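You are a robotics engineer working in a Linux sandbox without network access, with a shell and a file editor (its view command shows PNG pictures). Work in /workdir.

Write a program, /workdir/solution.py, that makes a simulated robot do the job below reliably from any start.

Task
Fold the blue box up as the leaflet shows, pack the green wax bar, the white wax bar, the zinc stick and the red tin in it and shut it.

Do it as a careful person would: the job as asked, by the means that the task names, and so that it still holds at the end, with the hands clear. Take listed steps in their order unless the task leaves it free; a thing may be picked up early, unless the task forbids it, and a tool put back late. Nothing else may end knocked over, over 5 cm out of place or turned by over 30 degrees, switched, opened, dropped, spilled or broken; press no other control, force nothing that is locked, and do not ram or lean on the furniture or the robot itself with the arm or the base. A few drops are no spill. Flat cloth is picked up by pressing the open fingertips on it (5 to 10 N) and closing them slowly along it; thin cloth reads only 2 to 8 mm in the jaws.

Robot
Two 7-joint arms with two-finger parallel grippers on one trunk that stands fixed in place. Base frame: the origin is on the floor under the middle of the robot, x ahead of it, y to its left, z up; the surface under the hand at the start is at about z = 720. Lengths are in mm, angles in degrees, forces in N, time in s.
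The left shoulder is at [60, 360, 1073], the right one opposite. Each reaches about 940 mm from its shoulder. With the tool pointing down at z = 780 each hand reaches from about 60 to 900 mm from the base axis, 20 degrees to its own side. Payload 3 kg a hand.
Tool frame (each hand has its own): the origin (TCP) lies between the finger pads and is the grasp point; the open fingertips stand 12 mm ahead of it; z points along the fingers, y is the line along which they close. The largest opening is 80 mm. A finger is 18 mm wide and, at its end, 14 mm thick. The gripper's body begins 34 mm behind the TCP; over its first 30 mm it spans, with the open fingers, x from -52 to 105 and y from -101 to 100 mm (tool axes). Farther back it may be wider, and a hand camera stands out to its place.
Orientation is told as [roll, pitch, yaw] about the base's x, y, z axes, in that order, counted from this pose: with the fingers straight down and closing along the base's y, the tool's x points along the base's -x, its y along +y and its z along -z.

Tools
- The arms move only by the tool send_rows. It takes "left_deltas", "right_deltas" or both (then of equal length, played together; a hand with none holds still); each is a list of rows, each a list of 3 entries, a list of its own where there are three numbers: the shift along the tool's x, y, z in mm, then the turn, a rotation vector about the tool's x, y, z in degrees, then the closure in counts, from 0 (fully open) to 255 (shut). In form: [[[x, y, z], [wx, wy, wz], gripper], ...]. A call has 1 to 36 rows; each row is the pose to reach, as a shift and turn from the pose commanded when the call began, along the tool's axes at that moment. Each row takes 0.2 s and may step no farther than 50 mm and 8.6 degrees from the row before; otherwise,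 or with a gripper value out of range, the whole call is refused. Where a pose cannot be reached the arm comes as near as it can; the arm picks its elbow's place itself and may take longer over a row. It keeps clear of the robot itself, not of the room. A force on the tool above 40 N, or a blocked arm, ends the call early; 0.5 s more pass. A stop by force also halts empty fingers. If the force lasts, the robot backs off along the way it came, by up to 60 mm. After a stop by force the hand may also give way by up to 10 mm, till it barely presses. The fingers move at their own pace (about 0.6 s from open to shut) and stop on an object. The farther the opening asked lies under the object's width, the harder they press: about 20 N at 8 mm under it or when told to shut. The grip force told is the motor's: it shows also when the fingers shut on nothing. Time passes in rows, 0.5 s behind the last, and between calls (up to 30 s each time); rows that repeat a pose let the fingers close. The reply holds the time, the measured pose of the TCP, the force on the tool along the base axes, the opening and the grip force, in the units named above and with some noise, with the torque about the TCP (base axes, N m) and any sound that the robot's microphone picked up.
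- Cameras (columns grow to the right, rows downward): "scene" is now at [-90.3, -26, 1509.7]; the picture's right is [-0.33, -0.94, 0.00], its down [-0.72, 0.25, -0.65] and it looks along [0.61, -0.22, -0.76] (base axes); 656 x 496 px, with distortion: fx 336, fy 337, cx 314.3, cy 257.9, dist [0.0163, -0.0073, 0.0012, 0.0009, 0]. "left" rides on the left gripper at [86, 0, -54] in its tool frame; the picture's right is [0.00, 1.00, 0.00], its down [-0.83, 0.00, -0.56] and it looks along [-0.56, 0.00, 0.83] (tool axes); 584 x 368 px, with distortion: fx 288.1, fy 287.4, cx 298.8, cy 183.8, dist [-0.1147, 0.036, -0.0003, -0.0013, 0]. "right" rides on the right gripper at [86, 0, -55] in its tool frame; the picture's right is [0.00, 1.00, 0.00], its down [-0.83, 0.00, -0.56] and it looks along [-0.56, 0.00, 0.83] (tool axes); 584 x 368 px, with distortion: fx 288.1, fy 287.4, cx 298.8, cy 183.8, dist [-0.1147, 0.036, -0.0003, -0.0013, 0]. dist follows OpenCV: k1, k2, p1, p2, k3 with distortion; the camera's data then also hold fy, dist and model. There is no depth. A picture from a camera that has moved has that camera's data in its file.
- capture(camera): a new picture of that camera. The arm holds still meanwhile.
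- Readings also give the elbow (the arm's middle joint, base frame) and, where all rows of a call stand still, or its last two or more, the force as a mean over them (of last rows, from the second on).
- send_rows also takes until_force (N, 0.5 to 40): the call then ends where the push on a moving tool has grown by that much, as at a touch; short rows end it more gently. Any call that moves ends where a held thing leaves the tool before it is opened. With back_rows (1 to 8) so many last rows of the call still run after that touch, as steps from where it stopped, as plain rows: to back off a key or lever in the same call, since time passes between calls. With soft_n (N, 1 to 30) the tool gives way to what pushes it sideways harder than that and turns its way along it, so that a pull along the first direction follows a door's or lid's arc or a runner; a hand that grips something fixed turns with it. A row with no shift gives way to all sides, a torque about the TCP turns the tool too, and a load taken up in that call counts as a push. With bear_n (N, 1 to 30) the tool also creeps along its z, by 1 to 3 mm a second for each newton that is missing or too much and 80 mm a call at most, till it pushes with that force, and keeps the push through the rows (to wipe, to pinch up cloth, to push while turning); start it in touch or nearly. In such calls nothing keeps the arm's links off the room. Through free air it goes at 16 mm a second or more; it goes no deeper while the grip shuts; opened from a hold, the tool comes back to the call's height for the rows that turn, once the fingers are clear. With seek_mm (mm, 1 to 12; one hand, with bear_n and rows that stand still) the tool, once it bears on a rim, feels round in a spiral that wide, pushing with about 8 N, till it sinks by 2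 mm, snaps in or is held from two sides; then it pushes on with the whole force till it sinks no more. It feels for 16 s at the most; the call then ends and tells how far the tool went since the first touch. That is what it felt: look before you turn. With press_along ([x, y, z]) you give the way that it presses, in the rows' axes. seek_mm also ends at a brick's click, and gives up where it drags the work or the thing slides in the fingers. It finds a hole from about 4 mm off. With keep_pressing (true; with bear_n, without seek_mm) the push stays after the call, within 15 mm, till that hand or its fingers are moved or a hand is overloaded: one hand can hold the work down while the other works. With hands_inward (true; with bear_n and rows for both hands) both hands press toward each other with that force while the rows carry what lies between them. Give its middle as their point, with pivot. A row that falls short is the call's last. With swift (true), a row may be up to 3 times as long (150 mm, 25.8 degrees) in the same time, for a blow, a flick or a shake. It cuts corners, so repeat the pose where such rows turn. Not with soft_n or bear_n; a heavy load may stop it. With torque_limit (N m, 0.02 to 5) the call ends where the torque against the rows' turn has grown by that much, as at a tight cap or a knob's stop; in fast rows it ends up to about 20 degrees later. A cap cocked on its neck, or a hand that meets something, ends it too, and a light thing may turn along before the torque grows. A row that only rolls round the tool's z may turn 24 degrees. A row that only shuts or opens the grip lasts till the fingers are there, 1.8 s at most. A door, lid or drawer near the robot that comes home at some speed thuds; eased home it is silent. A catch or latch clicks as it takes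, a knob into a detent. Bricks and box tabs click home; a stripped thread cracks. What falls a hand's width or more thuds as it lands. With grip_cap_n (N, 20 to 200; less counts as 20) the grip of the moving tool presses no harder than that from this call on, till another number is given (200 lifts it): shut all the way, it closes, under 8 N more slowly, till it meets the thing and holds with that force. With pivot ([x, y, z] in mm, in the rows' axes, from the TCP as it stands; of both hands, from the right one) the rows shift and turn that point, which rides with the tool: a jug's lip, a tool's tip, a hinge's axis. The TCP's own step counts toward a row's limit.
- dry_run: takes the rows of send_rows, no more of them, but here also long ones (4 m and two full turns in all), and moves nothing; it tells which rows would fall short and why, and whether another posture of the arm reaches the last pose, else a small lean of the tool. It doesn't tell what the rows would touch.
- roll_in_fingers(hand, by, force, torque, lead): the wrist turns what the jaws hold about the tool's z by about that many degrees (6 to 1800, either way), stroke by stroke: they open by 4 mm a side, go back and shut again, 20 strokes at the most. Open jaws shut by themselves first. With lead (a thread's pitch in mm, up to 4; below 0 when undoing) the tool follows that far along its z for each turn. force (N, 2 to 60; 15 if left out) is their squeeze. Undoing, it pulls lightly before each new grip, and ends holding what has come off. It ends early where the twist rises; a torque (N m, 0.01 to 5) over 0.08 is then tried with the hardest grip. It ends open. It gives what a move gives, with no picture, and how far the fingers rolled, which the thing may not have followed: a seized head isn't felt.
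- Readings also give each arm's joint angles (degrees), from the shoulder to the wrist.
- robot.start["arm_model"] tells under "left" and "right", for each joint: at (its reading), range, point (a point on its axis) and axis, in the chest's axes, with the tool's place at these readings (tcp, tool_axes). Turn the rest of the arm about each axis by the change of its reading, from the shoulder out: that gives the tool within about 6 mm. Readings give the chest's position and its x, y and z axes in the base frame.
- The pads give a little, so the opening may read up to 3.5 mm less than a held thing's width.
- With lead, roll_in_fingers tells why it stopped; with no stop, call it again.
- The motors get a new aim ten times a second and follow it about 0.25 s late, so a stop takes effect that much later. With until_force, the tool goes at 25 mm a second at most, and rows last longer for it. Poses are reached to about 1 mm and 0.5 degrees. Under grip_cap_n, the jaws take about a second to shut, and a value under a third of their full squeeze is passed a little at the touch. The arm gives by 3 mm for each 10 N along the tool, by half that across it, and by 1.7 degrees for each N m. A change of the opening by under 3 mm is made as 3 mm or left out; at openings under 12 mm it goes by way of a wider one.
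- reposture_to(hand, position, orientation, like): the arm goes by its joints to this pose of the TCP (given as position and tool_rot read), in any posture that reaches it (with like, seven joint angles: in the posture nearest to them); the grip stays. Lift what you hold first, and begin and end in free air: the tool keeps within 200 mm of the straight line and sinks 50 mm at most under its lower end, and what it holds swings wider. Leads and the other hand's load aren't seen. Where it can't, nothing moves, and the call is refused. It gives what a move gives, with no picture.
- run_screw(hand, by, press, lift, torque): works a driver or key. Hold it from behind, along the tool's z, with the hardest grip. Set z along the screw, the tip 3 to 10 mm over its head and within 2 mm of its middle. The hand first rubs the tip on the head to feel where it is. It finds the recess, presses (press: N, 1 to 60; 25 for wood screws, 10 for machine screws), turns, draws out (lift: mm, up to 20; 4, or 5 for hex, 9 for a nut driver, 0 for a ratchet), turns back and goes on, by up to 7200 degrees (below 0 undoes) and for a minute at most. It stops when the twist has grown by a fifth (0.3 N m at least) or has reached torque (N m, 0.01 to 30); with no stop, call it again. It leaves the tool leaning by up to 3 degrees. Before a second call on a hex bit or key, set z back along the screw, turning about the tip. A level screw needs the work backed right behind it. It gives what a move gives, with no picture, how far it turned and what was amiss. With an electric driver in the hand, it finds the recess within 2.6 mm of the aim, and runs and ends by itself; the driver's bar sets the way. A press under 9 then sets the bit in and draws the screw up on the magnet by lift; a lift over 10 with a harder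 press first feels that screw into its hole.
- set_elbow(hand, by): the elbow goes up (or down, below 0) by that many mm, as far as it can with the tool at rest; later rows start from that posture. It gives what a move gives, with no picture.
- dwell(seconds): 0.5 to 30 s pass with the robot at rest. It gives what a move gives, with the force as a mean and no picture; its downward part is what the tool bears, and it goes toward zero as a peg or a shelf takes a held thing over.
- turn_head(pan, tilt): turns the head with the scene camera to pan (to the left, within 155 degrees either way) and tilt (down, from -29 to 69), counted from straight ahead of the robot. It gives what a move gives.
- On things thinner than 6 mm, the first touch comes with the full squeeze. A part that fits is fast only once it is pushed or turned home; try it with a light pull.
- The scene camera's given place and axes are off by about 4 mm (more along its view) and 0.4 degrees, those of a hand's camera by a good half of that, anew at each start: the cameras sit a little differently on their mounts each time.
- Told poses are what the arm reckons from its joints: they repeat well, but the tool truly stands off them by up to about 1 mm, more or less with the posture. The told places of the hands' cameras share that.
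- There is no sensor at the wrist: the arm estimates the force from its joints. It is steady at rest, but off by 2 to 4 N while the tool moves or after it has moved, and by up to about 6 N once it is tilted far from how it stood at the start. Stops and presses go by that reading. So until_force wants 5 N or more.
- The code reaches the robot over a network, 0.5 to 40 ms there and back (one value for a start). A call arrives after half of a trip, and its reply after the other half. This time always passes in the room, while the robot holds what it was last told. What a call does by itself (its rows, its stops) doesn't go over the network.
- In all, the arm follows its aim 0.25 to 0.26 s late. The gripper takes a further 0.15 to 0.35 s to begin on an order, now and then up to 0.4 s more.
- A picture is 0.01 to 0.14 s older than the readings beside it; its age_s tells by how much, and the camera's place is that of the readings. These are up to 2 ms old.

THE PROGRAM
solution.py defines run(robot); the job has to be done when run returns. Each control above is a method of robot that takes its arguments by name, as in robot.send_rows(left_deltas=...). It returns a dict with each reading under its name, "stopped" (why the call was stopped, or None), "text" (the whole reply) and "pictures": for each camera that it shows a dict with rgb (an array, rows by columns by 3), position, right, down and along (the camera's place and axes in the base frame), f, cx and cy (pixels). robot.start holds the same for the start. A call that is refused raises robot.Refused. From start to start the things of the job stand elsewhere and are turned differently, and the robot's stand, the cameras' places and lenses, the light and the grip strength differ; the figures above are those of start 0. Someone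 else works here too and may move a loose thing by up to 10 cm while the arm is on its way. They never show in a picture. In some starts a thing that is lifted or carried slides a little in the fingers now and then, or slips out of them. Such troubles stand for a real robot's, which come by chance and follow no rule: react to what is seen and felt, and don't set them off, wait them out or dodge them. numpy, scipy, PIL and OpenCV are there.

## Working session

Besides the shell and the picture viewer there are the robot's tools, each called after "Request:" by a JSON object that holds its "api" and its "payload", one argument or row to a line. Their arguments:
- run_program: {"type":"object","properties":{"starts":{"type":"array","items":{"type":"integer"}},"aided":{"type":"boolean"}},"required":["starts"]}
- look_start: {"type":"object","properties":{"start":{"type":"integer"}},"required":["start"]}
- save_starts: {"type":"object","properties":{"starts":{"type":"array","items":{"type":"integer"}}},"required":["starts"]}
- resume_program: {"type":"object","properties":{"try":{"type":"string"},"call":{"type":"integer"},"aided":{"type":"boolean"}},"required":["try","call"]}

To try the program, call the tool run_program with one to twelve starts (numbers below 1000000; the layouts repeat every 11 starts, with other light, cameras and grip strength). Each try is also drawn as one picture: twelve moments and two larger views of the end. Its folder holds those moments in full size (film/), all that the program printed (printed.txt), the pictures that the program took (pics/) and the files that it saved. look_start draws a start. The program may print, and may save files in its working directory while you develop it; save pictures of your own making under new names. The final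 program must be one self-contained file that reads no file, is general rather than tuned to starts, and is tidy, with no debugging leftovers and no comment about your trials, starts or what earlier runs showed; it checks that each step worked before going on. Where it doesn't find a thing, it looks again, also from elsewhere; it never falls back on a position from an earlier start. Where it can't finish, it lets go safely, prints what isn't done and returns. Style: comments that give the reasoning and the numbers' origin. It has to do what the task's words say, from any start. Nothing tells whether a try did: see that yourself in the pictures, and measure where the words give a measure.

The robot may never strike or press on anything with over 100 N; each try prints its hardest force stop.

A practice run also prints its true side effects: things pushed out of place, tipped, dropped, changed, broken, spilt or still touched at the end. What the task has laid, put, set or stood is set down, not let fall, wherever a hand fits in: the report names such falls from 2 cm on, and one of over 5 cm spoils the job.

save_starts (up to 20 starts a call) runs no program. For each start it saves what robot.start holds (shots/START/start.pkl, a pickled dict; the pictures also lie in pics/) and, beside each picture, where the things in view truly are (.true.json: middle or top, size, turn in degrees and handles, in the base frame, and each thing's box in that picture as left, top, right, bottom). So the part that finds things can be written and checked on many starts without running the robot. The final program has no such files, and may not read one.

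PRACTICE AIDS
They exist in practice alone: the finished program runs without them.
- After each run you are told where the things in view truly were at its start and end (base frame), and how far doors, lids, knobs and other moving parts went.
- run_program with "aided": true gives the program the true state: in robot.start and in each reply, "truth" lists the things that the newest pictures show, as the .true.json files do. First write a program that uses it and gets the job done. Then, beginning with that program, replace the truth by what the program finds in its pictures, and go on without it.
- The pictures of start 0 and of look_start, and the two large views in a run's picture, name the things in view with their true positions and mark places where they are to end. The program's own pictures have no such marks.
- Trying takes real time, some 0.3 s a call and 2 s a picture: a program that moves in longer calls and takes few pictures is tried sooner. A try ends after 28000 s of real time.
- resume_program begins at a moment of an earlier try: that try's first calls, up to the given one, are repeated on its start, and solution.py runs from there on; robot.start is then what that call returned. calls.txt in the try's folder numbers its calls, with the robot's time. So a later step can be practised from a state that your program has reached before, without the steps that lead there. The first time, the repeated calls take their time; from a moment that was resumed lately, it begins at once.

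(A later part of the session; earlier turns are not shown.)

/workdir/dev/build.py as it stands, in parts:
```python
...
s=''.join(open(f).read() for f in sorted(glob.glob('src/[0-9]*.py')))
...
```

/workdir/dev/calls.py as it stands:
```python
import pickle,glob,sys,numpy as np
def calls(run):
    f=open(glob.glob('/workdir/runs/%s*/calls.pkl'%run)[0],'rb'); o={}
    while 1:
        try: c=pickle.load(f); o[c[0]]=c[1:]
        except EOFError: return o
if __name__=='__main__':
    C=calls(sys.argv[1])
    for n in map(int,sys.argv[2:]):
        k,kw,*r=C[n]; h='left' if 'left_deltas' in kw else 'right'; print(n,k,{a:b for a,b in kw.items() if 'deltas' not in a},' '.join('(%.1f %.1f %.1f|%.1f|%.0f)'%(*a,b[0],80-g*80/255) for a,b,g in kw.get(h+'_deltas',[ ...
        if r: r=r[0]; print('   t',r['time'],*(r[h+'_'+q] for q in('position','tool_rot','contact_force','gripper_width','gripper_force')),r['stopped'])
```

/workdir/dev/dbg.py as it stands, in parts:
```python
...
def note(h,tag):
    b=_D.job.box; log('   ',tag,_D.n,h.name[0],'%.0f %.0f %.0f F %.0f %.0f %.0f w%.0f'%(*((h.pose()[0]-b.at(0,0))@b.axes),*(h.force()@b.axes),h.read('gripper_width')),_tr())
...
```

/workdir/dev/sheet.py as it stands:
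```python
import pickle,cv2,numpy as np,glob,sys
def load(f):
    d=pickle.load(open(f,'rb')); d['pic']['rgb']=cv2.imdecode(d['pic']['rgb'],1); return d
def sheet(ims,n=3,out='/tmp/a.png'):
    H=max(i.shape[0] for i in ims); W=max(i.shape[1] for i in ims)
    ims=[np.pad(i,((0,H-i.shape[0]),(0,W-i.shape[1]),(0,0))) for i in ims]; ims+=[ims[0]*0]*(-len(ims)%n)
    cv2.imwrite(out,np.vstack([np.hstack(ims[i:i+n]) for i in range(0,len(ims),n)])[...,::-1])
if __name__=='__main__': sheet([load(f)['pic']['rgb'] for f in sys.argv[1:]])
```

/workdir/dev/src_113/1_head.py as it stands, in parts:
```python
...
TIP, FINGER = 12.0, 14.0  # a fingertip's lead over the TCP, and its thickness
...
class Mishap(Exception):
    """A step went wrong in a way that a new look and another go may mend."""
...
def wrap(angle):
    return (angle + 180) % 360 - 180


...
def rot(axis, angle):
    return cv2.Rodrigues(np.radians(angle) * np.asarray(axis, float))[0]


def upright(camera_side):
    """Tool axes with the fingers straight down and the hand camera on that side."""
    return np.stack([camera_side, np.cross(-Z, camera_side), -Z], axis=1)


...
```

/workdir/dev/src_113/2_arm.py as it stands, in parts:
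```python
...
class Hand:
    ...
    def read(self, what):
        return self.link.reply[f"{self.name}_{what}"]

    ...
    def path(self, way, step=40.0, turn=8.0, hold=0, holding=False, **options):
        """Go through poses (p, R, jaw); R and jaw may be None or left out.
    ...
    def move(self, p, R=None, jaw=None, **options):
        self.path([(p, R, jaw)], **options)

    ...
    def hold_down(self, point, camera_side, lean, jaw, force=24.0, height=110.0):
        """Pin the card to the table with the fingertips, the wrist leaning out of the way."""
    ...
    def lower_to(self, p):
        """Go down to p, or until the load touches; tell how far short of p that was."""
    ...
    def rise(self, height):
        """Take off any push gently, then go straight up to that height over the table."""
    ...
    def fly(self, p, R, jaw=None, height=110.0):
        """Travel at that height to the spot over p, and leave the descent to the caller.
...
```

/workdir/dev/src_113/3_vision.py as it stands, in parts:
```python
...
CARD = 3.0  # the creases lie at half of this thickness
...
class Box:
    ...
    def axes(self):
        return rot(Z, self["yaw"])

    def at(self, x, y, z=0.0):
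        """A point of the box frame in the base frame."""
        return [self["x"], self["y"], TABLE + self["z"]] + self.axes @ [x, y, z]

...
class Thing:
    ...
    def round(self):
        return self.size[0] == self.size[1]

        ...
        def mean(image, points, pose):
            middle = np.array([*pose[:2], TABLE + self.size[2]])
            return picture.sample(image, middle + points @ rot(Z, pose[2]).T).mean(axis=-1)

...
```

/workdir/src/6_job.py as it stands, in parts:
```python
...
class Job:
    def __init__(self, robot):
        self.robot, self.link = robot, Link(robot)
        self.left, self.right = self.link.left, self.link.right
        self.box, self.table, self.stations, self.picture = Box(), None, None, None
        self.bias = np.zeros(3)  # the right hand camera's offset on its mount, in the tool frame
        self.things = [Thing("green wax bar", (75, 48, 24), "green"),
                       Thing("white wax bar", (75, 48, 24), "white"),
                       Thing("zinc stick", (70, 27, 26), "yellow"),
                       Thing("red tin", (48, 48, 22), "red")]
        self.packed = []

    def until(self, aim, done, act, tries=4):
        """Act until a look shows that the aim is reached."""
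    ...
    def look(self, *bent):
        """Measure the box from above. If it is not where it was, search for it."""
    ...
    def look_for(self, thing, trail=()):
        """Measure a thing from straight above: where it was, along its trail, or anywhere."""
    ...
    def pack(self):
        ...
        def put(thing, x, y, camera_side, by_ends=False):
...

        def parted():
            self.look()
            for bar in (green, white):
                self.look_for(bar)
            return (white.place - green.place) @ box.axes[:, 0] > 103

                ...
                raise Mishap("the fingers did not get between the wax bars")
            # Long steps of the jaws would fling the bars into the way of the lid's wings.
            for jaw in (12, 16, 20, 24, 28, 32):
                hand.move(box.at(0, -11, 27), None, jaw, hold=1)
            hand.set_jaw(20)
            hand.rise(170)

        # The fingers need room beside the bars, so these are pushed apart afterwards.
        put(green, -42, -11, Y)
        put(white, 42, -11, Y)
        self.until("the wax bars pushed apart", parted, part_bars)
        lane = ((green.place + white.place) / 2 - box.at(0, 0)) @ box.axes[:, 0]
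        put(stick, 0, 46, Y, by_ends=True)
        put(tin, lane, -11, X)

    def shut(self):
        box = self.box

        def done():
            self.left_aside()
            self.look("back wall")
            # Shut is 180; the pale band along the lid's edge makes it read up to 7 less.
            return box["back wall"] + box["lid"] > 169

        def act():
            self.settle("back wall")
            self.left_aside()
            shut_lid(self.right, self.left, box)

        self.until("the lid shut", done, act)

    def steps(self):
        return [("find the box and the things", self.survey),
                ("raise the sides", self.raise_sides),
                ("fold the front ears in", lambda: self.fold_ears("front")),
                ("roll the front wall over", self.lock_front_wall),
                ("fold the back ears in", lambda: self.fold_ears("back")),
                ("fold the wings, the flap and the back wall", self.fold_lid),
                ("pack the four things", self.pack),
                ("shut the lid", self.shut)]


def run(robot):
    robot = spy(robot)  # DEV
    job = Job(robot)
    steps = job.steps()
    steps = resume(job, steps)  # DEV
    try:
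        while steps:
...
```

```bash
cd /workdir; python3 - <<'E'
import sys; sys.path.insert(0,'dev')
from sheet import *
ims=[load('runs/118_start250/d%d_hand.pkl'%n)['pic']['rgb'] for n in (640,659)]
ims=[cv2.resize(i,None,fx=2,fy=2,interpolation=cv2.INTER_CUBIC) for i in ims]
sheet(ims,1)
E
cat dev/frc.py; python3 dev/frc.py 118_start250 right 645 656; cat dev/dbg.py
```

```text
import sys; sys.path.insert(0,'/workdir/dev')
from calls import calls
exec(open('/workdir/src/1_head.py').read())
np.set_printoptions(precision=1,suppress=True,linewidth=200)
C=calls(sys.argv[1]); h=sys.argv[2]; c=None
for n in range(int(sys.argv[3]),int(sys.argv[4])+1):
    k,kw,r=C[n]; T={t['name'].replace('blue box ',''):t for t in r.get('truth') or []}; b=T['blue box']
    if c is None: c=np.array([*b['centre'][:2],720]); A=rot(Z,b['yaw']); print(np.round(r.get(h+'_joint angles',[])))
    if h+'_position' not in r: continue
    print(n,(r[h+'_position']-c)@A,'rot',r[h+'_tool_rot'][:2],'F',r[h+'_contact_force']@A,r[h+'_gripper_width'],r[h+'_gripper_force'],'box',((b['centre']-c)@A)[:2],'row',np.array(kw.get(h+'_deltas',[[[]]])[-1][0]))
[-50.  50.  35. 103.  -2.  52. -34.]
645 [-23.3 287.1  49.7] rot [30.1, -0.2] F [-1.8  1.2 -1.4] 80.0 0.1 box [0. 0.] row [   0.  -120.1  208. ]
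646 [-23.  224.5  97.5] rot [30.1, -0.1] F [-1.6  0.9 -1. ] 80.0 0.1 box [0. 0.] row [  0.   77.8 -10.2]
647 [-23.  158.  130.4] rot [30.1, -0.1] F [-4.2  2.8 -1. ] 80.0 0.1 box [0. 0.] row [-0.  74.1  4.1]
648 [-23.5  92.3 126.6] rot [30.2, -0.1] F [-2.9  4.5  2.5] 80.0 0.1 box [0. 0.] row [ 0.  55.1 37.4]
649 [-23.3  57.6  89. ] rot [30.3, -0.1] F [-2.5  2.   3.2] 80.0 0.2 box [0. 0.] row [-0.  10.9 49.5]
650 [-23.8  45.7  56.9] rot [30.8, -0.3] F [-1.7  1.6  4.7] 80.0 0.0 box [0. 0.] row [ 0.  -6.5 39.3]
651 [-23.7  46.2  58.2] rot [30.6, -0.2] F [-1.9  1.9  0.5] 80.0 0.1 box [0. 0.] row [-0.   1.  -1.7]
652 [-23.7  46.   58.4] rot [30.6, -0.2] F [-1.6  1.7  0.5] 80.0 0.0 box [0. 0.] row [0. 0. 0.]
653 [-23.3  44.4 169.1] rot [30.4, -0.3] F [-3.2  0.8  0.3] 80.0 0.0 box [0. 0.] row [ -0.6  56.9 -95.4]
654 [-23.6  44.5 169. ] rot [30.5, -0.2] F [-2.9  0.3  0.7] 80.0 0.1 box [0. 0.] row []
655 [-23.6  44.6 169. ] rot [30.5, -0.3] F [-2.9  0.3  0.7] 80.0 0.0 box [0. 0.] row []
656 [-23.6  44.6 168.9] rot [30.5, -0.2] F [-1.8  0.3 -0.7] 80.0 0.1 box [0. 0.] row []

# ---- DEV ONLY
import pickle, time, traceback, zlib, base64
_log=open('log.txt','w',buffering=1)
np.set_printoptions(precision=1,suppress=True,linewidth=200)
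_calls=open('calls.pkl','wb')
def log(*a): print(*a,file=_log)
def truth(rep): return {t['name'].replace('blue box ',''):t for t in rep.get('truth') or []}
class _D: n=0; T={}; job=None; steps=None; shot={}
_N=['left side','right side','left front ear','right front ear','front wall','wall top','inner wall','left back ear','right back ear','back wall','lid','left lid wing','right lid wing','lid flap']
_A=[' S','/',' FE','/',' F','/','/',' BE','/',' B','/',' W','/',' fl']
def _ang(g): return re.sub(r' [A-Za-z]+[-0?/]+(?= |$)','',''.join(a+('%.0f'%g(n) if g(n) is not None else '?') for a,n in zip(_A,_N)))
def _tr(T=None):
    if T is None:
        T=_D.T; b=T.get('blue box'); s=''
        if b:
            p=np.array([*b['centre'][:2],b['yaw'],b.get('tilt',0)])
            if abs(p-_D.shot.get('p',0)).max()>1.5: _D.shot['p']=p; s='[%d %d %d]'%tuple(p[:3])+(' tilt%d'%p[3] if p[3]>1 else '')
        for n,a in zip(_N,_S):
            if n in T and abs(T[n]['now']-_D.shot.get(n,0))>2: _D.shot[n]=T[n]['now']; s+=' %s%.0f'%(a,T[n]['now'])
        return s
    b=T.get('blue box'); return (b and '[%d %d %d]'%(*b['centre'][:2],b['yaw'])+(' tilt%d'%b['tilt'] if b.get('tilt',0)>1 else '') or '')+_ang(lambda n:T[n]['now'] if n in T else None)
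_S='Sl Sr FEl FEr F T I BEl BEr B L Wl Wr fl'.split()
class Spy:
    def __init__(s,r): s.r=r; s.start=r.start; s.Refused=r.Refused
    def __getattr__(s,k):
        def f(**kw):
            _D.n+=1; rep=getattr(s.r,k)(**kw); _D.T=truth(rep); pickle.dump((_D.n,k,kw,{a:b for a,b in rep.items() if a!='pictures'}),_calls); _calls.flush()
            x=' | '.join(l for l in rep['text'].split('\n') if l and not l.startswith(('time','left_','right_','chest','head','left joints','right joints','stops so far')))
            x=re.sub(r'stopped in |; the commanded pose[^|]*| hand| on the tool| by as much as was asked| .the readings are from after the stop.','',x)
            if x and k!='capture': log('   !',_D.n,x[:150])
            return rep
        return f
def keep(rep,cam,tag,job):
    pic=dict(rep['pictures'][cam]); pic['rgb']=cv2.imencode('.png',np.asarray(pic['rgb'],np.uint8))[1]
    pickle.dump(dict(pic=pic,truth=truth(rep),state=dict(job.box.state),bias=job.right.R@job.bias),open('d%03d_%s.pkl'%(_D.n,tag),'wb'))
    if job.stations is not None: checkpoint(job,None)
def report(job,pic):
    b=job.box; T=_D.T; t=T.get('blue box'); s=''
    for n,a in zip(_N,_S):
        if abs(b[n]-_D.shot.get('e'+n,0))>3: _D.shot['e'+n]=b[n]; s+=' %s%.0f'%(a,b[n])
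    e=t and np.array([b['x']-t['centre'][0],b['y']-t['centre'][1],wrap(b['yaw']-t['yaw'])])
    log('look',_D.n,'a%.2f'%b.agreement(pic)+(' [%.0f %.0f %.0f]'%(b['x'],b['y'],wrap(b['yaw'])) if not t else ' ERR%s'%e if abs(e).max()>2 else '')+s,'|',_tr())
def report_thing(t):
    r=_D.T.get(t.name); b=_D.job.box; e=r and np.array([*(t.place[:2]-r['centre'][:2]),wrap(t.yaw-r['yaw'])*(not t.round)])
    log(t.name[:5],_D.n,'%.2f'%t.score,*(['UPSET',t.fits,t.size,r and (r['centre'][2],r.get('tilt'))] if t.upset else []),'(%.0f %.0f)'%tuple(((t.place-b.at(0,0))@b.axes)[:2]),*(('ERR',e) if r and abs(e).max()>2.2 else ()))
def where(m): return ' < '.join(f.name for f in traceback.extract_tb(m.__traceback__)[::-1] if f.name not in('until','path','move','act','<lambda>'))
def note(h,tag):
    b=_D.job.box; log('   ',tag,_D.n,h.name[0],'%.0f %.0f %.0f F %.0f %.0f %.0f w%.0f'%(*((h.pose()[0]-b.at(0,0))@b.axes),*(h.force()@b.axes),h.read('gripper_width')),_tr())
def checkpoint(job,steps):
    if steps is not None:
        _D.steps=len(steps); log('#####',steps[0][0],'call',_D.n,'t%.0f'%job.link.reply['time'])
        if len(steps)<=STOP: raise GiveUp('dev stop')
    if job.stations is None: return
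    if not hasattr(_D,'tab'): _D.tab=1; open('table.z','wb').write(zlib.compress(pickle.dumps([np.int16(np.clip(m,-400,400)) for m in(job.table.edge,job.table.room)])))
    pickle.dump(dict(n=_D.n,steps=_D.steps,box=job.box.state,things=[(t.place,t.yaw) for t in job.things],packed=[job.things.index(t) for t in job.packed],bias=job.bias,station=job.stations,
        hands=[(h.p,h.R,h.jaw) for h in(job.left,job.right)],reply={k:v for k,v in job.link.reply.items() if k not in('pictures','truth')}),open('c%03d.pkl'%_D.n,'wb'))
def spy(robot):
    r=Spy(robot)
    if STATE: r.start=pickle.loads(base64.b64decode(STATE[0]))['reply']
    return r
def resume(job,steps):
    _D.job=job
    if not STATE: return steps
    s=pickle.loads(base64.b64decode(STATE[0])); _D.n=s['n']; job.box.state=s['box']; job.bias=s['bias']; job.stations=s['station']; job.packed=[job.things[i] for i in s['packed']]
    job.table=Table.__new__(Table); job.table.edge,job.table.room=[m.astype(float) for m in pickle.loads(zlib.decompress(base64.b64decode(STATE[1])))]
    for t,v in zip(job.things,s['things']): t.place,t.yaw=v
    for h,v in zip((job.left,job.right),s['hands']): h.p,h.R,h.jaw=v
    return steps[-s['steps']:]
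```

View /tmp/a.png

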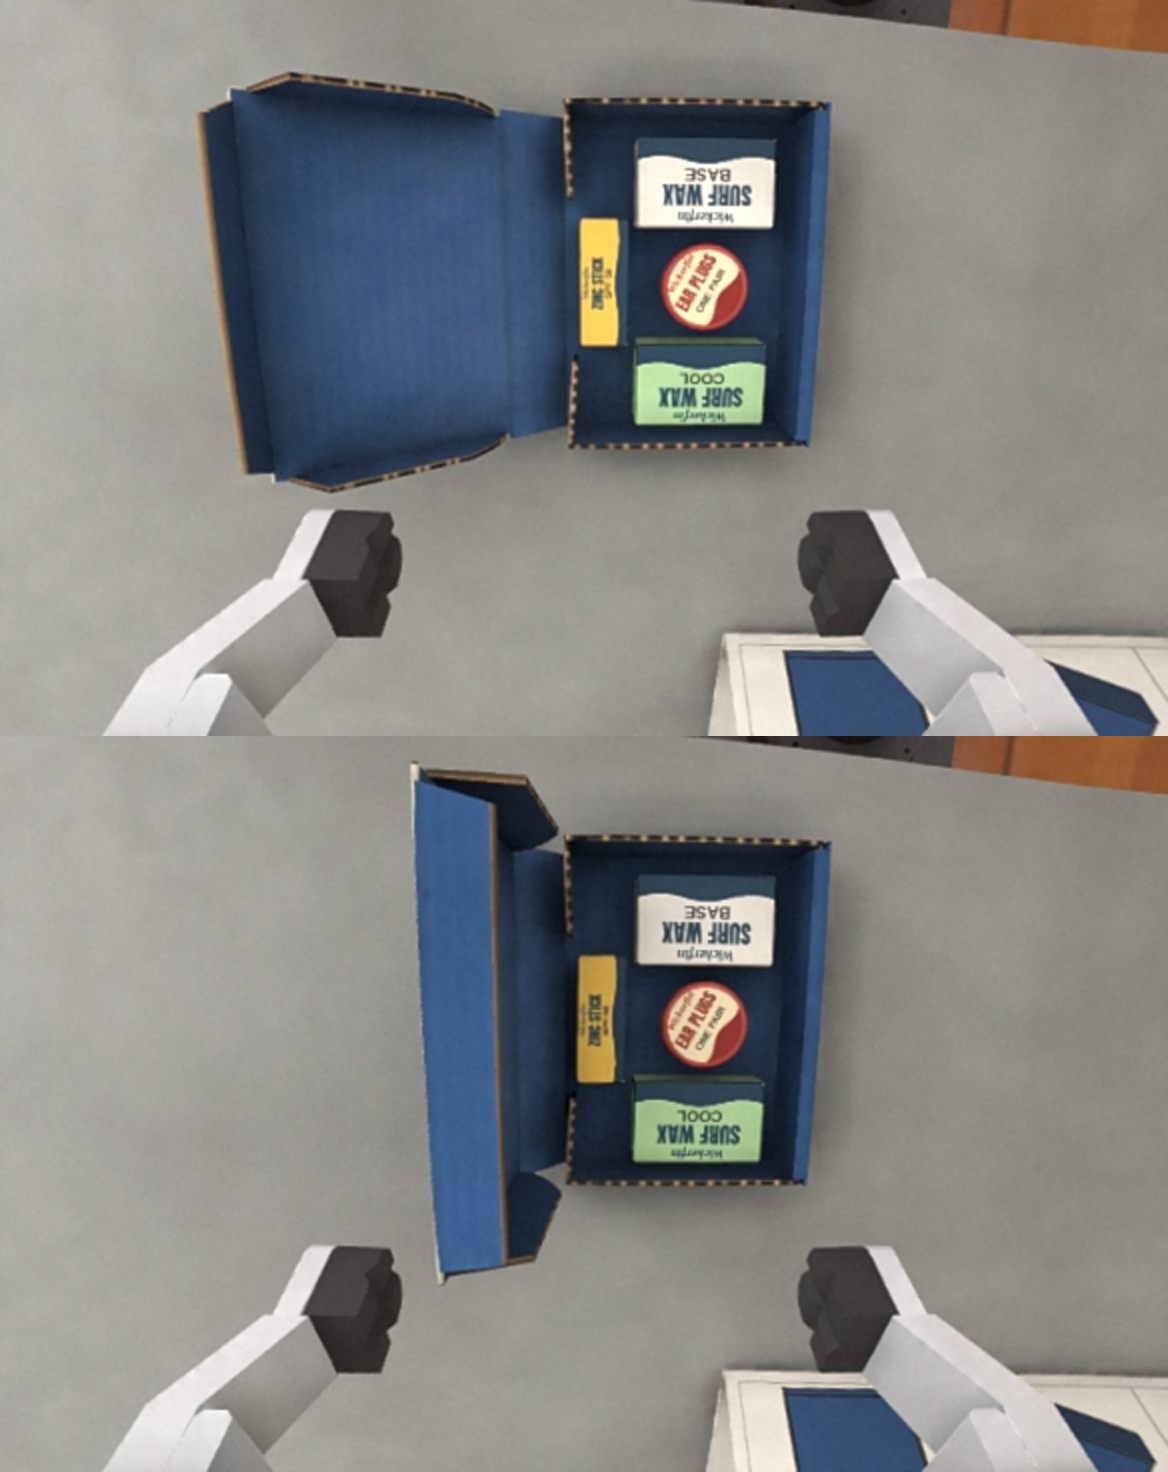

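```bash
cd /workdir; sed -n 1,140p src/3_vision.py | grep -n -i -E "wing|SIDES|HALF_X|WALL|LID|CARD" ; cat dev/calls.py; python3 - <<'E'
import sys,glob; sys.path.insert(0,'/workdir/dev')
from calls import calls
exec(open('/workdir/src/1_head.py').read())
np.set_printoptions(precision=1,suppress=True,linewidth=200)
for run in ('118_start250','118_start242','118_start246','118_start206'):
    C=calls(run); print(run)
    last=None
    for n in sorted(C):
        k,kw,r=C[n]; T={t['name'].replace('blue box ',''):t for t in r.get('truth') or []}
        if not all(k in T for k in('blue box','green wax bar','white wax bar')): continue
        b=T['blue box']; c=np.array([*b['centre'][:2],720]); A=rot(Z,b['yaw'])
        g=(T['green wax bar']['centre']-c)@A; w=(T['white wax bar']['centre']-c)@A
        if abs(g[1])<40 and abs(w[1])<40 and abs(g[0])<80 and abs(w[0])<80:
            v=np.array([g[0],w[0]])
            if last is None or abs(v-last).max()>0.4:
                print(n,k,g,round(wrap(T['green wax bar']['yaw']-b['yaw']),1),w,round(wrap(T['white wax bar']['yaw']-b['yaw']),1),r.get('right_gripper_width'),[T[k]['now'] for k in('left lid wing','right lid wing') if k in T]); last=v
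E
```

```text
14:        # The card's blue share tops its red share by 0.3; teal cloth has as much green as blue.
77:CARD = 3.0  # the creases lie at half of this thickness
78:HALF_X, HALF_Y, WALL, LID = 91.5, 69.0, 39.0, 128.0
85:        self.parent, self.hinge, self.out = parent, np.array([*hinge, CARD / 2]), out
95:SIDES = {"left": -1, "right": 1}
97:    "floor": Panel(None, (0, -HALF_Y), Y, even((HALF_X, 0), (HALF_X, 2 * HALF_Y))),
98:    "front wall": Panel("floor", (0, -HALF_Y), -Y, even((92.5, 0), (92.5, WALL))),
99:    "wall top": Panel("front wall", (0, -108), -Y, even((89, 0), (89, 7))),
100:    "inner wall": Panel("wall top", (0, -115), -Y, even((89, 0), (86.5, 37))),
101:    "back wall": Panel("floor", (0, HALF_Y), Y, even((92.5, 0), (92.5, WALL))),
102:    "lid": Panel("back wall", (0, 108), Y, even((87, 0), (87, LID))),
103:    "lid flap": Panel("lid", (0, 236), Y, even((82, 0), (70, 30))),
105:for _side, _x in SIDES.items():
106:    PANELS[f"{_side} side"] = Panel("floor", (_x * HALF_X, 0), _x * X,
107:                                    even((66.5, 0), (66.5, WALL)), Y)
108:    PANELS[f"{_side} tab"] = Panel("inner wall", (_x * 50, -152), -Y, even((18, 0), (18, 3)))
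109:    PANELS[f"{_side} lid wing"] = Panel("lid", (_x * 87, 108), _x * X, [
112:        PANELS[f"{_side} {_end} ear"] = Panel(f"{_side} side", (_x * HALF_X, _y * 66.5), _y * Y, [
117:    "front wall": (("front wall", "wall top", "inner wall"),
120:    "back wall": (("back wall", "lid"),
import pickle,glob,sys,numpy as np
def calls(run):
    f=open(glob.glob('/workdir/runs/%s*/calls.pkl'%run)[0],'rb'); o={}
    while 1:
        try: c=pickle.load(f); o[c[0]]=c[1:]
        except EOFError: return o
if __name__=='__main__':
    C=calls(sys.argv[1])
    for n in map(int,sys.argv[2:]):
        k,kw,*r=C[n]; h='left' if 'left_deltas' in kw else 'right'; print(n,k,{a:b for a,b in kw.items() if 'deltas' not in a},' '.join('(%.1f %.1f %.1f|%.1f|%.0f)'%(*a,b[0],80-g*80/255) for a,b,g in kw.get(h+'_deltas',[])))
        if r: r=r[0]; print('   t',r['time'],*(r[h+'_'+q] for q in('position','tool_rot','contact_force','gripper_width','gripper_force')),r['stopped'])
118_start250
564 send_rows [-43.1 -10.2  15. ] 90.0 [39.9 -9.6 62. ] 90.0 47.0 []
584 send_rows [-47.2 -10.1  15. ] 90.0 [44.  -9.7 15. ] 90.0 11.9 []
585 send_rows [-49.2  -9.6  15. ] 90.0 [ 45. -10.  15.] 90.0 15.9 []
586 send_rows [-50.1  -9.3  15. ] 90.0 [48.1 -9.8 15. ] 89.0 20.0 []
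587 send_rows [-53.3  -9.5  15. ] 90.0 [ 49.1 -10.   15. ] 90.0 23.8 []
588 send_rows [-53.3  -9.5  15. ] 90.0 [52.2 -9.9 15. ] 90.0 27.8 []
589 send_rows [-60.6  -9.7  15. ] 90.0 [52.2 -9.9 15. ] 90.0 31.9 []
643 send_rows [-59.6  -9.9  15. ] 90.0 [ 53.2 -10.1  15. ] 90.0 80.0 []
654 send_rows [-60.6  -9.7  15. ] 90.0 [53.5 -9.1 15. ] 90.0 80.0 [94.2, 89.8]
663 send_rows [-59.6  -9.9  15. ] 90.0 [ 53.2 -10.1  15. ] 90.0 80.0 [94.2]
670 send_rows [-60.6  -9.7  15. ] 90.0 [53.5 -9.1 15. ] 90.0 80.0 [94.2]
671 send_rows [-59.6  -9.9  15. ] 90.0 [53.5 -9.1 15. ] 90.0 80.0 [94.2]
674 send_rows [-60.6  -9.7  15. ] 90.0 [53.5 -9.1 15. ] 90.0 80.0 [94.2, 89.8]
682 send_rows [-59.6  -9.9  15. ] 90.0 [ 53.2 -10.1  15. ] 90.0 80.0 [94.2]
118_start242
682 send_rows [-42.3 -11.5  15. ] -89.0 [ 41.6 -10.9  61. ] -90.0 47.0 []
702 send_rows [-45.4 -11.8  15. ] -90.0 [ 45.8 -10.7  15. ] -90.0 11.8 []
703 send_rows [-47.4 -11.4  15. ] -90.0 [ 46.7 -11.   15. ] -90.0 15.9 []
704 send_rows [-48.4 -11.2  15. ] -90.0 [ 49.9 -10.6  15. ] -90.0 20.0 []
705 send_rows [-52.5 -11.3  15. ] -90.0 [ 49.9 -10.6  15. ] -90.0 24.1 []
706 send_rows [-52.5 -11.3  15. ] -90.0 [ 53.8 -11.4  15. ] -90.0 27.8 []
707 send_rows [-55.4 -10.7  15. ] -90.0 [ 53.8 -11.4  15. ] -90.0 31.8 []
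763 send_rows [-55.8 -10.7  15. ] -91.0 [ 53.6 -12.4  15. ] -91.0 79.9 [94.4]
774 send_rows [-57.   -9.5  15. ] -91.0 [ 52.9 -11.1  15. ] -91.0 79.9 [93.9]
118_start246
593 send_rows [-41.8 -10.1  15. ] -90.0 [ 41.3 -10.9  60. ] -90.0 46.8 [89.6]
613 send_rows [-45.8  -9.8  15. ] -90.0 [ 45.4 -10.2  15. ] -90.0 12.0 []
614 send_rows [-46.8  -9.8  15. ] -90.0 [ 46.4 -10.3  15. ] -90.0 16.0 []
615 send_rows [-48.9 -10.6  15. ] -90.0 [ 49.4 -10.5  15. ] -90.0 19.9 []
616 send_rows [-51.9 -10.4  15. ] -90.0 [ 50.4 -10.5  15. ] -90.0 23.9 []
617 send_rows [-52.8 -10.3  15. ] -90.0 [ 53.4 -10.7  15. ] -90.0 27.9 []
618 send_rows [-56.8 -10.1  15. ] -90.0 [ 54.4 -10.8  15. ] -90.0 31.9 []
677 send_rows [-57.1 -10.1  15. ] -90.0 [ 53.3 -10.7  15. ] -90.0 80.0 [93.5]
678 send_rows [-57.1 -10.1  15. ] -90.0 [ 54.3 -10.8  15. ] -90.0 80.0 [93.4]
679 send_rows [-57.1 -10.1  15. ] -90.0 [ 53.3 -10.7  15. ] -90.0 80.0 [93.4]
682 send_rows [-57.1 -10.1  15. ] -90.0 [ 54.3 -10.8  15. ] -90.0 80.0 [93.4]
118_start206
696 send_rows [-42.3  -9.7  15. ] 90.0 [41.9 -9.7 60. ] 90.0 47.0 []
697 send_rows [-42.3  -9.7  15. ] 90.0 [40.9 -9.4 15. ] 90.0 47.0 []
716 send_rows [-46.4  -9.8  15. ] 90.0 [45.  -9.4 15. ] 90.0 12.2 []
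717 send_rows [-46.4  -9.8  15. ] 90.0 [47.  -9.8 15. ] 90.0 16.0 []
718 send_rows [-51.5  -9.7  15. ] 90.0 [48.2 -9.1 15. ] 90.0 19.8 []
719 send_rows [-51.5  -9.7  15. ] 90.0 [50.1 -9.5 15. ] 90.0 24.0 []
720 send_rows [-53.7 -10.2  15. ] 90.0 [53.3 -9.2 15. ] 90.0 28.2 []
721 send_rows [-56.6  -9.5  15. ] 90.0 [54.3 -9.4 15. ] 90.0 32.0 []
775 send_rows [-56.3 -10.7  15. ] 90.0 [ 53.9 -11.4  15. ] 90.0 80.0 []
786 send_rows [-57.   -9.5  15. ] 90.0 [ 54.1 -10.4  15. ] 90.0 80.0 [95.0]
787 send_rows [-56.3 -10.7  15. ] 90.0 [ 54.1 -10.4  15. ] 90.0 80.0 [95.0]
```

```bash
cd /workdir; sed -n 105,116p src/3_vision.py; sed -n 292,378p src/6_job.py
```

```text
for _side, _x in SIDES.items():
    PANELS[f"{_side} side"] = Panel("floor", (_x * HALF_X, 0), _x * X,
                                    even((66.5, 0), (66.5, WALL)), Y)
    PANELS[f"{_side} tab"] = Panel("inner wall", (_x * 50, -152), -Y, even((18, 0), (18, 3)))
    PANELS[f"{_side} lid wing"] = Panel("lid", (_x * 87, 108), _x * X, [
        (5, 0), (9, 10), (18, 19), (41, 31), (110, 31), (121, 0)], Y)
    for _end, _y, _w in (("front", -1, 50), ("back", 1, 46)):
        PANELS[f"{_side} {_end} ear"] = Panel(f"{_side} side", (_x * HALF_X, _y * 66.5), _y * Y, [
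            (3.5, 0), (3.5, _w), (25, _w), (37.5, _w - 15), (37.5, 0)], _x * X)

# Creases that bend together, with the shapes they pass through from flat to finished.
SHAPES = {
        """Go down to p and grip; with no width given, grip whatever depth the fingers reach."""
        hand = self.right
        try:
            hand.move(p + (60 if thing.upset else 30) * Z)
            if hand.lower_to(p) > 4:
                if width:
                    raise Mishap(f"the fingers met something beside the {thing.name}")
                hand.move(hand.pose()[0] + 3 * Z)
            hand.move(None, None, width - 10 if width else 5, hold=6, grip_cap_n=20)
            held = hand.read("gripper_width")
            log("grip", held, hand.read("gripper_force"))  # DEV
            if held < 16 or width and abs(held + 1.5 - width) > 4:  # the pads give 1.5
                raise Mishap(f"the jaws did not get the {thing.name}")
        except Mishap:
            thing.upset, thing.misses = True, thing.misses + 1
            raise
        thing.misses = 0
        return held

    def topple(self, thing):
        """Tip a standing thing over, away from the table's edge."""
        hand, (along, across, _) = self.right, rot(Z, thing.yaw).T
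        ahead = max(across, -across,
                    key=lambda ahead: lookup(self.table.edge, [thing.place + 60 * ahead])[0])
        _, thickness, height = thing.size
        p = thing.place + (40 - thickness / 2) * ahead + (0.72 * height + TIP) * Z
        hand.fly(p - 8 * ahead, upright(self.easier(p, along)), 80, height=130)
        hand.lower_to(p - 8 * ahead)
        # The pad rises as it pushes, so that the thing tips and does not slide.
        hand.path([(p,), (p + 14 * ahead + 9 * Z,), (p + 38 * ahead + 12 * Z,)], step=3)

    def clear_way(self, name):
        """Plan the box's route to that panel's station, and set aside what is in the way."""
        route = self.table.choose_route(self.box_pose(), self.stations[name])
        coming = dict(list(self.stations.items())[list(WORK).index(name):])
        loose = [thing for thing in self.things if thing not in self.packed]
        for thing in loose:
            def parking():
                others = [other for other in loose if other is not thing]
                return self.table.choose_parking(thing, others, route, coming)

            def parked():
                self.left_away()
                self.look_for(thing, thing.trail)
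                return parking() is None and not thing.standing

            if parking() is not None:
                self.until(f"the {thing.name} out of the way", parked,
                           lambda: self.carry(thing, parking()), tries=8)
        return route

    def box_pose(self):
        return np.array([self.box["x"], self.box["y"], self.box["yaw"]])

    def tow(self, name):
        """Slide the box toward a station, by a side wall or, while it is flat, by its slots."""
        hand, box = self.right, self.box
        route = self.clear_way(name)
        walls = [x * HALF_X for side, x in SIDES.items() if box[f"{side} side"] > 70]
        flat, middle, ey = not walls, box.at(0, 0), box.axes[:, 1]
        spot = box.at(0, -62, CARD) if flat else box.at(walls[0], 0, 44)  # above what is packed
        swings = route[:, 2] - box["yaw"]
        swings += flat * np.clip(swings, -3, 3)  # the fingers' play in the slots
        frames = [(np.array([x, y, TABLE]), rot(Z, swing))
                  for (x, y, _), swing in zip(route, swings)]

        def stretch(side):
            """How far the wrist can follow the route, and how easily."""
            twists = np.abs([hand.twist(origin + turn @ (spot - middle), upright(turn @ side))
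                             for origin, turn in frames])
            return np.cumprod(twists < 135).sum(), -twists.max()

        side = max(ey, -ey, key=stretch)
        frames = frames[:stretch(side)[0]]
        if flat:
            # Trailing fingertips slide, and leading ones dig in; but the wrist needs room.
            origin, turn = frames[-1]
            forward = (origin + turn @ (spot - middle) - spot) @ ey < -2 * abs(swings[-1])
            lean = -22 if forward and norm(box.at(0, -145)[:2] - SHOULDER["right"]) > 370 else 22
            hand.hold_down(spot, side, lean * side @ ey, 76, 11, height=170)
        else:
            hand.fly(spot, upright(side), 30, height=170)
            hand.move(spot + 25 * Z)
            hand.lower_to(spot)
            hand.move(None, None, 0, hold=5, grip_cap_n=20)
        way = [(origin + turn @ (hand.p - middle), turn @ hand.R) for origin, turn in frames]
        try:
```

```bash
cd /workdir; cat > dev/bars.py <<'E'
import sys,glob,os; sys.path.insert(0,'/workdir/dev')
from calls import calls
exec(open('/workdir/src/1_head.py').read())
np.set_printoptions(precision=1,suppress=True,linewidth=200)
for d in sorted(glob.glob('/workdir/runs/*/calls.pkl')):
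    run=d.split('/')[-2]
    if int(run[:3])<int(sys.argv[1]): continue
    if 'pushed apart' not in open(d.replace('calls.pkl','log.txt')).read(): continue
    C=calls(run); out=[]; last=None; W=[]
    for n in sorted(C):
        k,kw,r=C[n]; T={t['name'].replace('blue box ',''):t for t in r.get('truth') or []}
        if 'left lid wing' in T and 'right lid wing' in T and not out: W=[T[k]['now'] for k in('left lid wing','right lid wing')]
        if not all(k in T for k in('blue box','green wax bar','white wax bar')): continue
        b=T['blue box']; c=np.array([*b['centre'][:2],720]); A=rot(Z,b['yaw'])
        g=(T['green wax bar']['centre']-c)@A; w=(T['white wax bar']['centre']-c)@A
        if abs(g[1])<40 and abs(w[1])<40 and abs(g[0])<80 and abs(w[0])<80 and w[2]<20:
            v=np.array([g[0],w[0]])
            if last is None or abs(v-last).max()>1.4:
                out.append('%.0f/%.0f'%tuple(v)); last=v
    if out: print(run,round(b['yaw']),W,' '.join(out))
E
python3 dev/bars.py 90
```

```text
093_start9 -166 [94.9, 89.4] -42/42 -58/55
096_start3 -165 [93.8, 87.7] -42/42 -57/54
097_start5 -165 [94.8, 89.7] -41/42 -55/56
100_start4 -177 [93.2, 89.4] -41/43 -56/58
103_start6 -173 [93.3, 89.6] -43/41 -59/54
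104_start208 -169 [93.6, 89.8] -43/41 -55/57
105_start199 -169 [94.7, 89.3] -43/42 -54/59
105_start205 -166 [93.9, 89.3] -43/41 -57/57
105_start206 -164 [93.9, 88.8] -41/41 -57/56
109_start5 -167 [94.8, 89.7] -42/41 -55/56
110_start5 -167 [94.8, 89.7] -45/41 -59/53
111_start5 -166 [94.8, 89.7] -42/41 -47/44 -48/46 -50/48 -51/52 -55/52 -55/56
118_start206 -166 [95.0, 90.0] -42/41 -46/45 -46/47 -51/48 -51/50 -54/53 -57/54
118_start242 -166 [94.4, 90.1] -42/42 -45/46 -47/47 -48/50 -53/50 -53/54 -55/54 -57/53
118_start246 -175 [93.5, 89.6] -42/41 -46/45 -49/49 -52/50 -53/53 -57/54
118_start250 -165 [94.3, 89.8] -43/40 -47/44 -49/45 -50/48 -53/49 -53/52 -61/52
```

```bash
cd /workdir; cat dev/ed.py; cp -r src dev/src_118; python3 - <<'E'
f='src/6_job.py'; s=open(f).read()
a=s.index('        def parted():'); b=s.index('    def shut(self):')
new='''        put(green, -42, -11, Y)
        put(white, 42, -11, Y)
        lane = self.part_bars(green, white)
        put(stick, 0, 46, Y, by_ends=True)
        put(tin, lane, -11, X)

    def part_bars(self, *bars):
        """The fingers needed room beside the bars; now the tin needs it between them.

        Each bar goes 53 mm from the middle: from 59 on, a lid wing would land on it.
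        Tells where the lane between them lies.
        """
        hand, box, aim, most = self.right, self.box, 53, 57

        def offset(bar):
            return (bar.place - box.at(0, 0)) @ box.axes[:, 0]

        def done():
            self.look()
            for bar in bars:
                self.look_for(bar)
            left, right = map(offset, bars)
            return right - left > 2 * aim - 4 and max(-left, right) < most

        def act():
            ex, ey, _ = box.axes.T
            outer = max(bars, key=lambda bar: abs(offset(bar)))
            top = (CARD + outer.size[2]) * Z
            if abs(offset(outer)) < most:  # a slow push; opening the jaws would fling the bars
                gap, reach = (bars[0].place + bars[1].place) / 2 + top, aim - 24 - FINGER
                hand.fly(gap, upright(ey), 0, height=170)
                hand.move(gap + 25 * Z)
                if hand.lower_to(gap) > 4:
                    raise Mishap("the fingers did not get between the wax bars")
                for x in (-reach, reach, 0):
                    hand.move(box.at(x, -11) + top, step=2, hold=1)
                    note(hand, "part")  # DEV
            else:  # no finger fits beside this bar, so it is drawn back by its top
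                hand.hold_down(outer.place + top, ey, 0, 0, 6, height=170)
                note(hand, "on top")  # DEV
                back = offset(outer) - np.clip(offset(outer), -aim, aim)
                hand.move(hand.p - back * ex, step=1, hold=1)
                note(hand, "drawn")  # DEV
            hand.rise(170)

        self.until("the wax bars pushed apart", done, act)
        return np.mean([*map(offset, bars)])

'''
open(f,'w').write(s[:a]+new+s[b:])
E
python3 dev/build.py from=118_start250:594
```

```text
def sub(f,*pairs):
    import glob; f=glob.glob('/workdir/src/%s*.py'%f)[0] if isinstance(f,int) else f
    s=open(f).read()
    for a,b in zip(pairs[::2],pairs[1::2]):
        assert a in s,a; s=s.replace(a,b)
    open(f,'w').write(s)
def span(f,a,b,new):
    import glob; f=glob.glob('/workdir/src/%s*.py'%f)[0] if isinstance(f,int) else f
    s=open(f).read(); i=s.index(a); j=s.index(b,i) if b else len(s); open(f,'w').write(s[:i]+new+s[j:])
runs/118_start250
1830 lines
```

Request:
{"api": "resume_program", "payload": {
  "try": "118_start250",
  "call": 594,
  "aided": true
}}

```text
start 250: the program ran to its end; ended at 1339 s after 122 calls; force stops 0; side effects: none; picture: runs/119_start250/film.png
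truly, at the start (base frame, mm): blue box middle [637.0, -303.0, 721.0], turned -91.0 degrees; green wax bar middle [463.0, -51.0, 732.0], turned 23.0 degrees; blue box inside top [639.0, -303.0, 723.0], turned -91.0 degrees; white wax bar middle [595.0, -18.0, 732.0], turned -58.0 degrees; zinc stick middle [639.0, -587.0, 733.0], turned 74.0 degrees; red tin middle [644.0, -488.0, 731.0], turned 134.0 degrees; blue box left front ear middle [550.0, -191.0, 721.0], turned to 0.0 degrees (shut 90.0, open 0.0); blue box left side middle [640.0, -192.0, 721.0], turned to 0.0 degrees (shut 90.0, open 0.0); blue box right front ear middle [545.0, -412.0, 721.0], turned to 0.0 degrees (shut 90.0, open 0.0); leaflet middle [820.0, 121.0, 853.0], turned -78.0 degrees; blue box left back ear middle [728.0, -194.0, 721.0], turned to 0.0 degrees (shut 90.0, open 0.0); blue box inner wall middle [503.0, -301.0, 721.0], turned to 0.0 degrees (shut 90.0, open 0.0); blue box wall top middle [526.0, -301.0, 721.0], turned to -0.0 degrees (shut 90.0, open 0.0); blue box front wall middle [548.0, -301.0, 721.0], turned to -0.0 degrees (shut 90.0, open 0.0); blue box right side middle [635.0, -414.0, 721.0], turned to 0.0 degrees (shut 90.0, open 0.0); blue box left lid wing middle [814.0, -206.0, 721.0], turned to 0.0 degrees (shut 90.0, open 0.0)
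truly, at the end (base frame, mm): blue box middle [499.0, -132.0, 721.0], turned -158.0 degrees; green wax bar middle [557.0, -101.0, 735.0], turned -68.0 degrees; blue box inside top [500.0, -134.0, 723.0], turned -158.0 degrees; white wax bar middle [437.0, -147.0, 735.0], turned -69.0 degrees; zinc stick middle [502.0, 127.0, 733.0], turned 173.0 degrees; red tin middle [402.0, 119.0, 731.0], turned -159.0 degrees; blue box lid flap middle [573.0, -318.0, 836.0], turned to 64.7 degrees (shut 90.0, open 0.0); blue box left lid wing middle [633.0, -235.0, 796.0], turned to 94.2 degrees (shut 90.0, open 0.0); blue box lid middle [556.0, -273.0, 783.0], turned to -0.3 degrees (shut 90.0, open 0.0); blue box left back ear middle [587.0, -166.0, 741.0], turned to 93.9 degrees (shut 90.0, open 0.0); blue box right lid wing middle [472.0, -299.0, 796.0], turned to 89.8 degrees (shut 90.0, open 0.0); blue box back wall middle [531.0, -211.0, 733.0], turned to 37.0 degrees (shut 90.0, open 0.0); blue box left side middle [584.0, -98.0, 741.0], turned to 90.5 degrees (shut 90.0, open 0.0); blue box right back ear middle [459.0, -218.0, 741.0], turned to 91.8 degrees (shut 90.0, open 0.0); blue box wall top middle [475.0, -71.0, 761.0], turned to 88.0 degrees (shut 90.0, open 0.0); blue box left front ear middle [537.0, -46.0, 741.0], turned to 89.5 degrees (shut 90.0, open 0.0)
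truly, parts that move: blue box left front ear turns from 90 (shut) to 0 (open) degrees: 0 at the start, -53.7 to 155.2 on the way, 89.5 at the end; blue box left side turns from 90 (shut) to 0 (open) degrees: 0 at the start, 0 to 155.2 on the way, 90.5 at the end; blue box right front ear turns from 90 (shut) to 0 (open) degrees: 0 at the start, -21.6 to 145 on the way, 89.5 at the end; blue box left back ear turns from 90 (shut) to 0 (open) degrees: 0 at the start, -54.2 to 159 on the way, 93.9 at the end; blue box inner wall turns from 90 (shut) to 0 (open) degrees: 0 at the start, -0.5 to 109.2 on the way, 90.9 at the end; blue box wall top turns from 90 (shut) to 0 (open) degrees: -0 at the start, -0 to 98.7 on the way, 88 at the end; blue box front wall turns from 90 (shut) to 0 (open) degrees: -0 at the start, -0.1 to 91.7 on the way, 89.2 at the end; blue box right side turns from 90 (shut) to 0 (open) degrees: 0 at the start, 0 to 145.5 on the way, 88.9 at the end
Stopped: the box does not look as it should. Not done: pack the four things; shut the lid.
```

```bash
cd /workdir; cat runs/119_start250/log.txt | cut -c1-170 | head -90
```

```text
##### pack the four things call 594 t1126
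look 596 a0.95 ERR[ 2.2  0.1 -0.1] Sl92 Sr89 FEl91 FEr84 F87 T85 I96 BEl98 BEr96 B37 Wl95 Wr90 fl65 | [541 -206 -165] Sl90 T88 I91 BEl94 BEr92 B37 Wl94 Wr90 fl65
green 598 0.66 (-59 -12)
== the green wax bar packed t1130
carry green wax bar  [75. 48. 24.] 0 48.0 22 [ 581.  -184.5  723. ]
grip 49.9 17.0
set green wax bar short -0.1 49.9
look 612 a0.55 ERR[ 4.6 -0.7 -0.3] Sl85 Sr93 Wl100 fl68 | [518 -212 -165] FEl90
look 614 a0.18 ERR[ 18.3 -72.   -3.2] Sl92 F94 Wl92 Wr95 fl65 |  Sr89
look 616 a0.95 Sr90 F87 Wr90 | 
green 618 0.65 (-65 -10)
== the green wax bar packed t1164
carry green wax bar  [75. 48. 24.] 0 48.0 22 [ 557.7 -190.9  723. ]
grip 49.9 16.9
set green wax bar short 0.6 49.9
look 632 a0.95 Wl95 | [495 -217 -165]
green 634 0.64 (-65 -10)
== the green wax bar packed t1196
carry green wax bar awkward [75. 48. 24.] 0 48.0 14 [627. -70. 720.]
grip 49.9 18.1
   ! 642 row 11 (right): the force changed
set green wax bar short 2.9 49.9
look 648 a0.05 ERR[ -81.6 -128.5   -1.9] | [568 -105 -158] FEr90
look 650 a0.07 ERR[ 26.2 -72.6  35.4] | 
look 652 a0.68 ERR[ 1.9 -3.3  0.3] Wl91 | 
green 654 0.65 (-66 -13)
== the green wax bar packed t1232
carry green wax bar  [75. 48. 24.] 0 48.0 22 [604.6 -82.2 723. ]
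grip 49.9 17.4
   ! 662 row 11 (right): the force changed
set green wax bar short 1.1 49.9
look 668 a0.40 ERR[10.9  3.8  0.1] | [545 -116 -158]
look 670 a0.19 ERR[ 28.5 -70.5  -2.6] Wr93 | 
look 672 a0.95 ERR[ 2.7 -1.5 -0.1] Wl95 Wr90 | 
green 674 0.64 (-64 -11)
== the green wax bar packed t1268
carry green wax bar  [75. 48. 24.] 0 48.0 22 [582.5 -91.6 723. ]
grip 49.9 16.9
   ! 682 row 11 (right): the force changed
set green wax bar short 0.1 49.9
look 688 a0.40 ERR[12.7  4.2 -0. ] | [522 -126 -158]
look 690 a0.17 ERR[ 29.8 -67.2   2.6] F93 B33 Wl87 | 
look 692 a0.95 ERR[ 2.5  0.6 -0.2] F86 B37 Wl95 | 
green 694 0.65 (-64 -9)
== the green wax bar packed t1301
carry green wax bar  [75. 48. 24.] 0 48.0 22 [559.4 -99.6 723. ]
grip 49.9 18.8
set green wax bar short -0.3 49.9
look 708 a0.40 ERR[10.7  3.2 -0.3] | [499 -132 -158]
look 710 a0.18 ERR[ 29.2 -71.1  -3.1] F90 | 
look 712 a0.46 ERR[ 5.1 -7.3 -0.7] F87 Wl88 Wr86 | 
look 716 a0.09 ERR[ 50.3 -69.7  21. ] Sl103 B41 Wl95 | 
Traceback (most recent call last):
  File "solution.py", line 1750, in run
    steps[0][1]()
    ~~~~~~~~~~~^^
  File "solution.py", line 1667, in pack
    put(green, -42, -11, Y)
    ~~~^^^^^^^^^^^^^^^^^^^^
  File "solution.py", line 1664, in put
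    self.until(f"the {thing.name} packed", done, act, tries=10)
    ~~~~~~~~~~^^^^^^^^^^^^^^^^^^^^^^^^^^^^^^^^^^^^^^^^^^^^^^^^^
  File "solution.py", line 1128, in until
    if done():
       ~~~~^^
  File "solution.py", line 1654, in done
    self.look()
    ~~~~~~~~~^^
  File "solution.py", line 1213, in look
    raise GiveUp("the box does not look as it should")
<run_path>.GiveUp: the box does not look as it should
```

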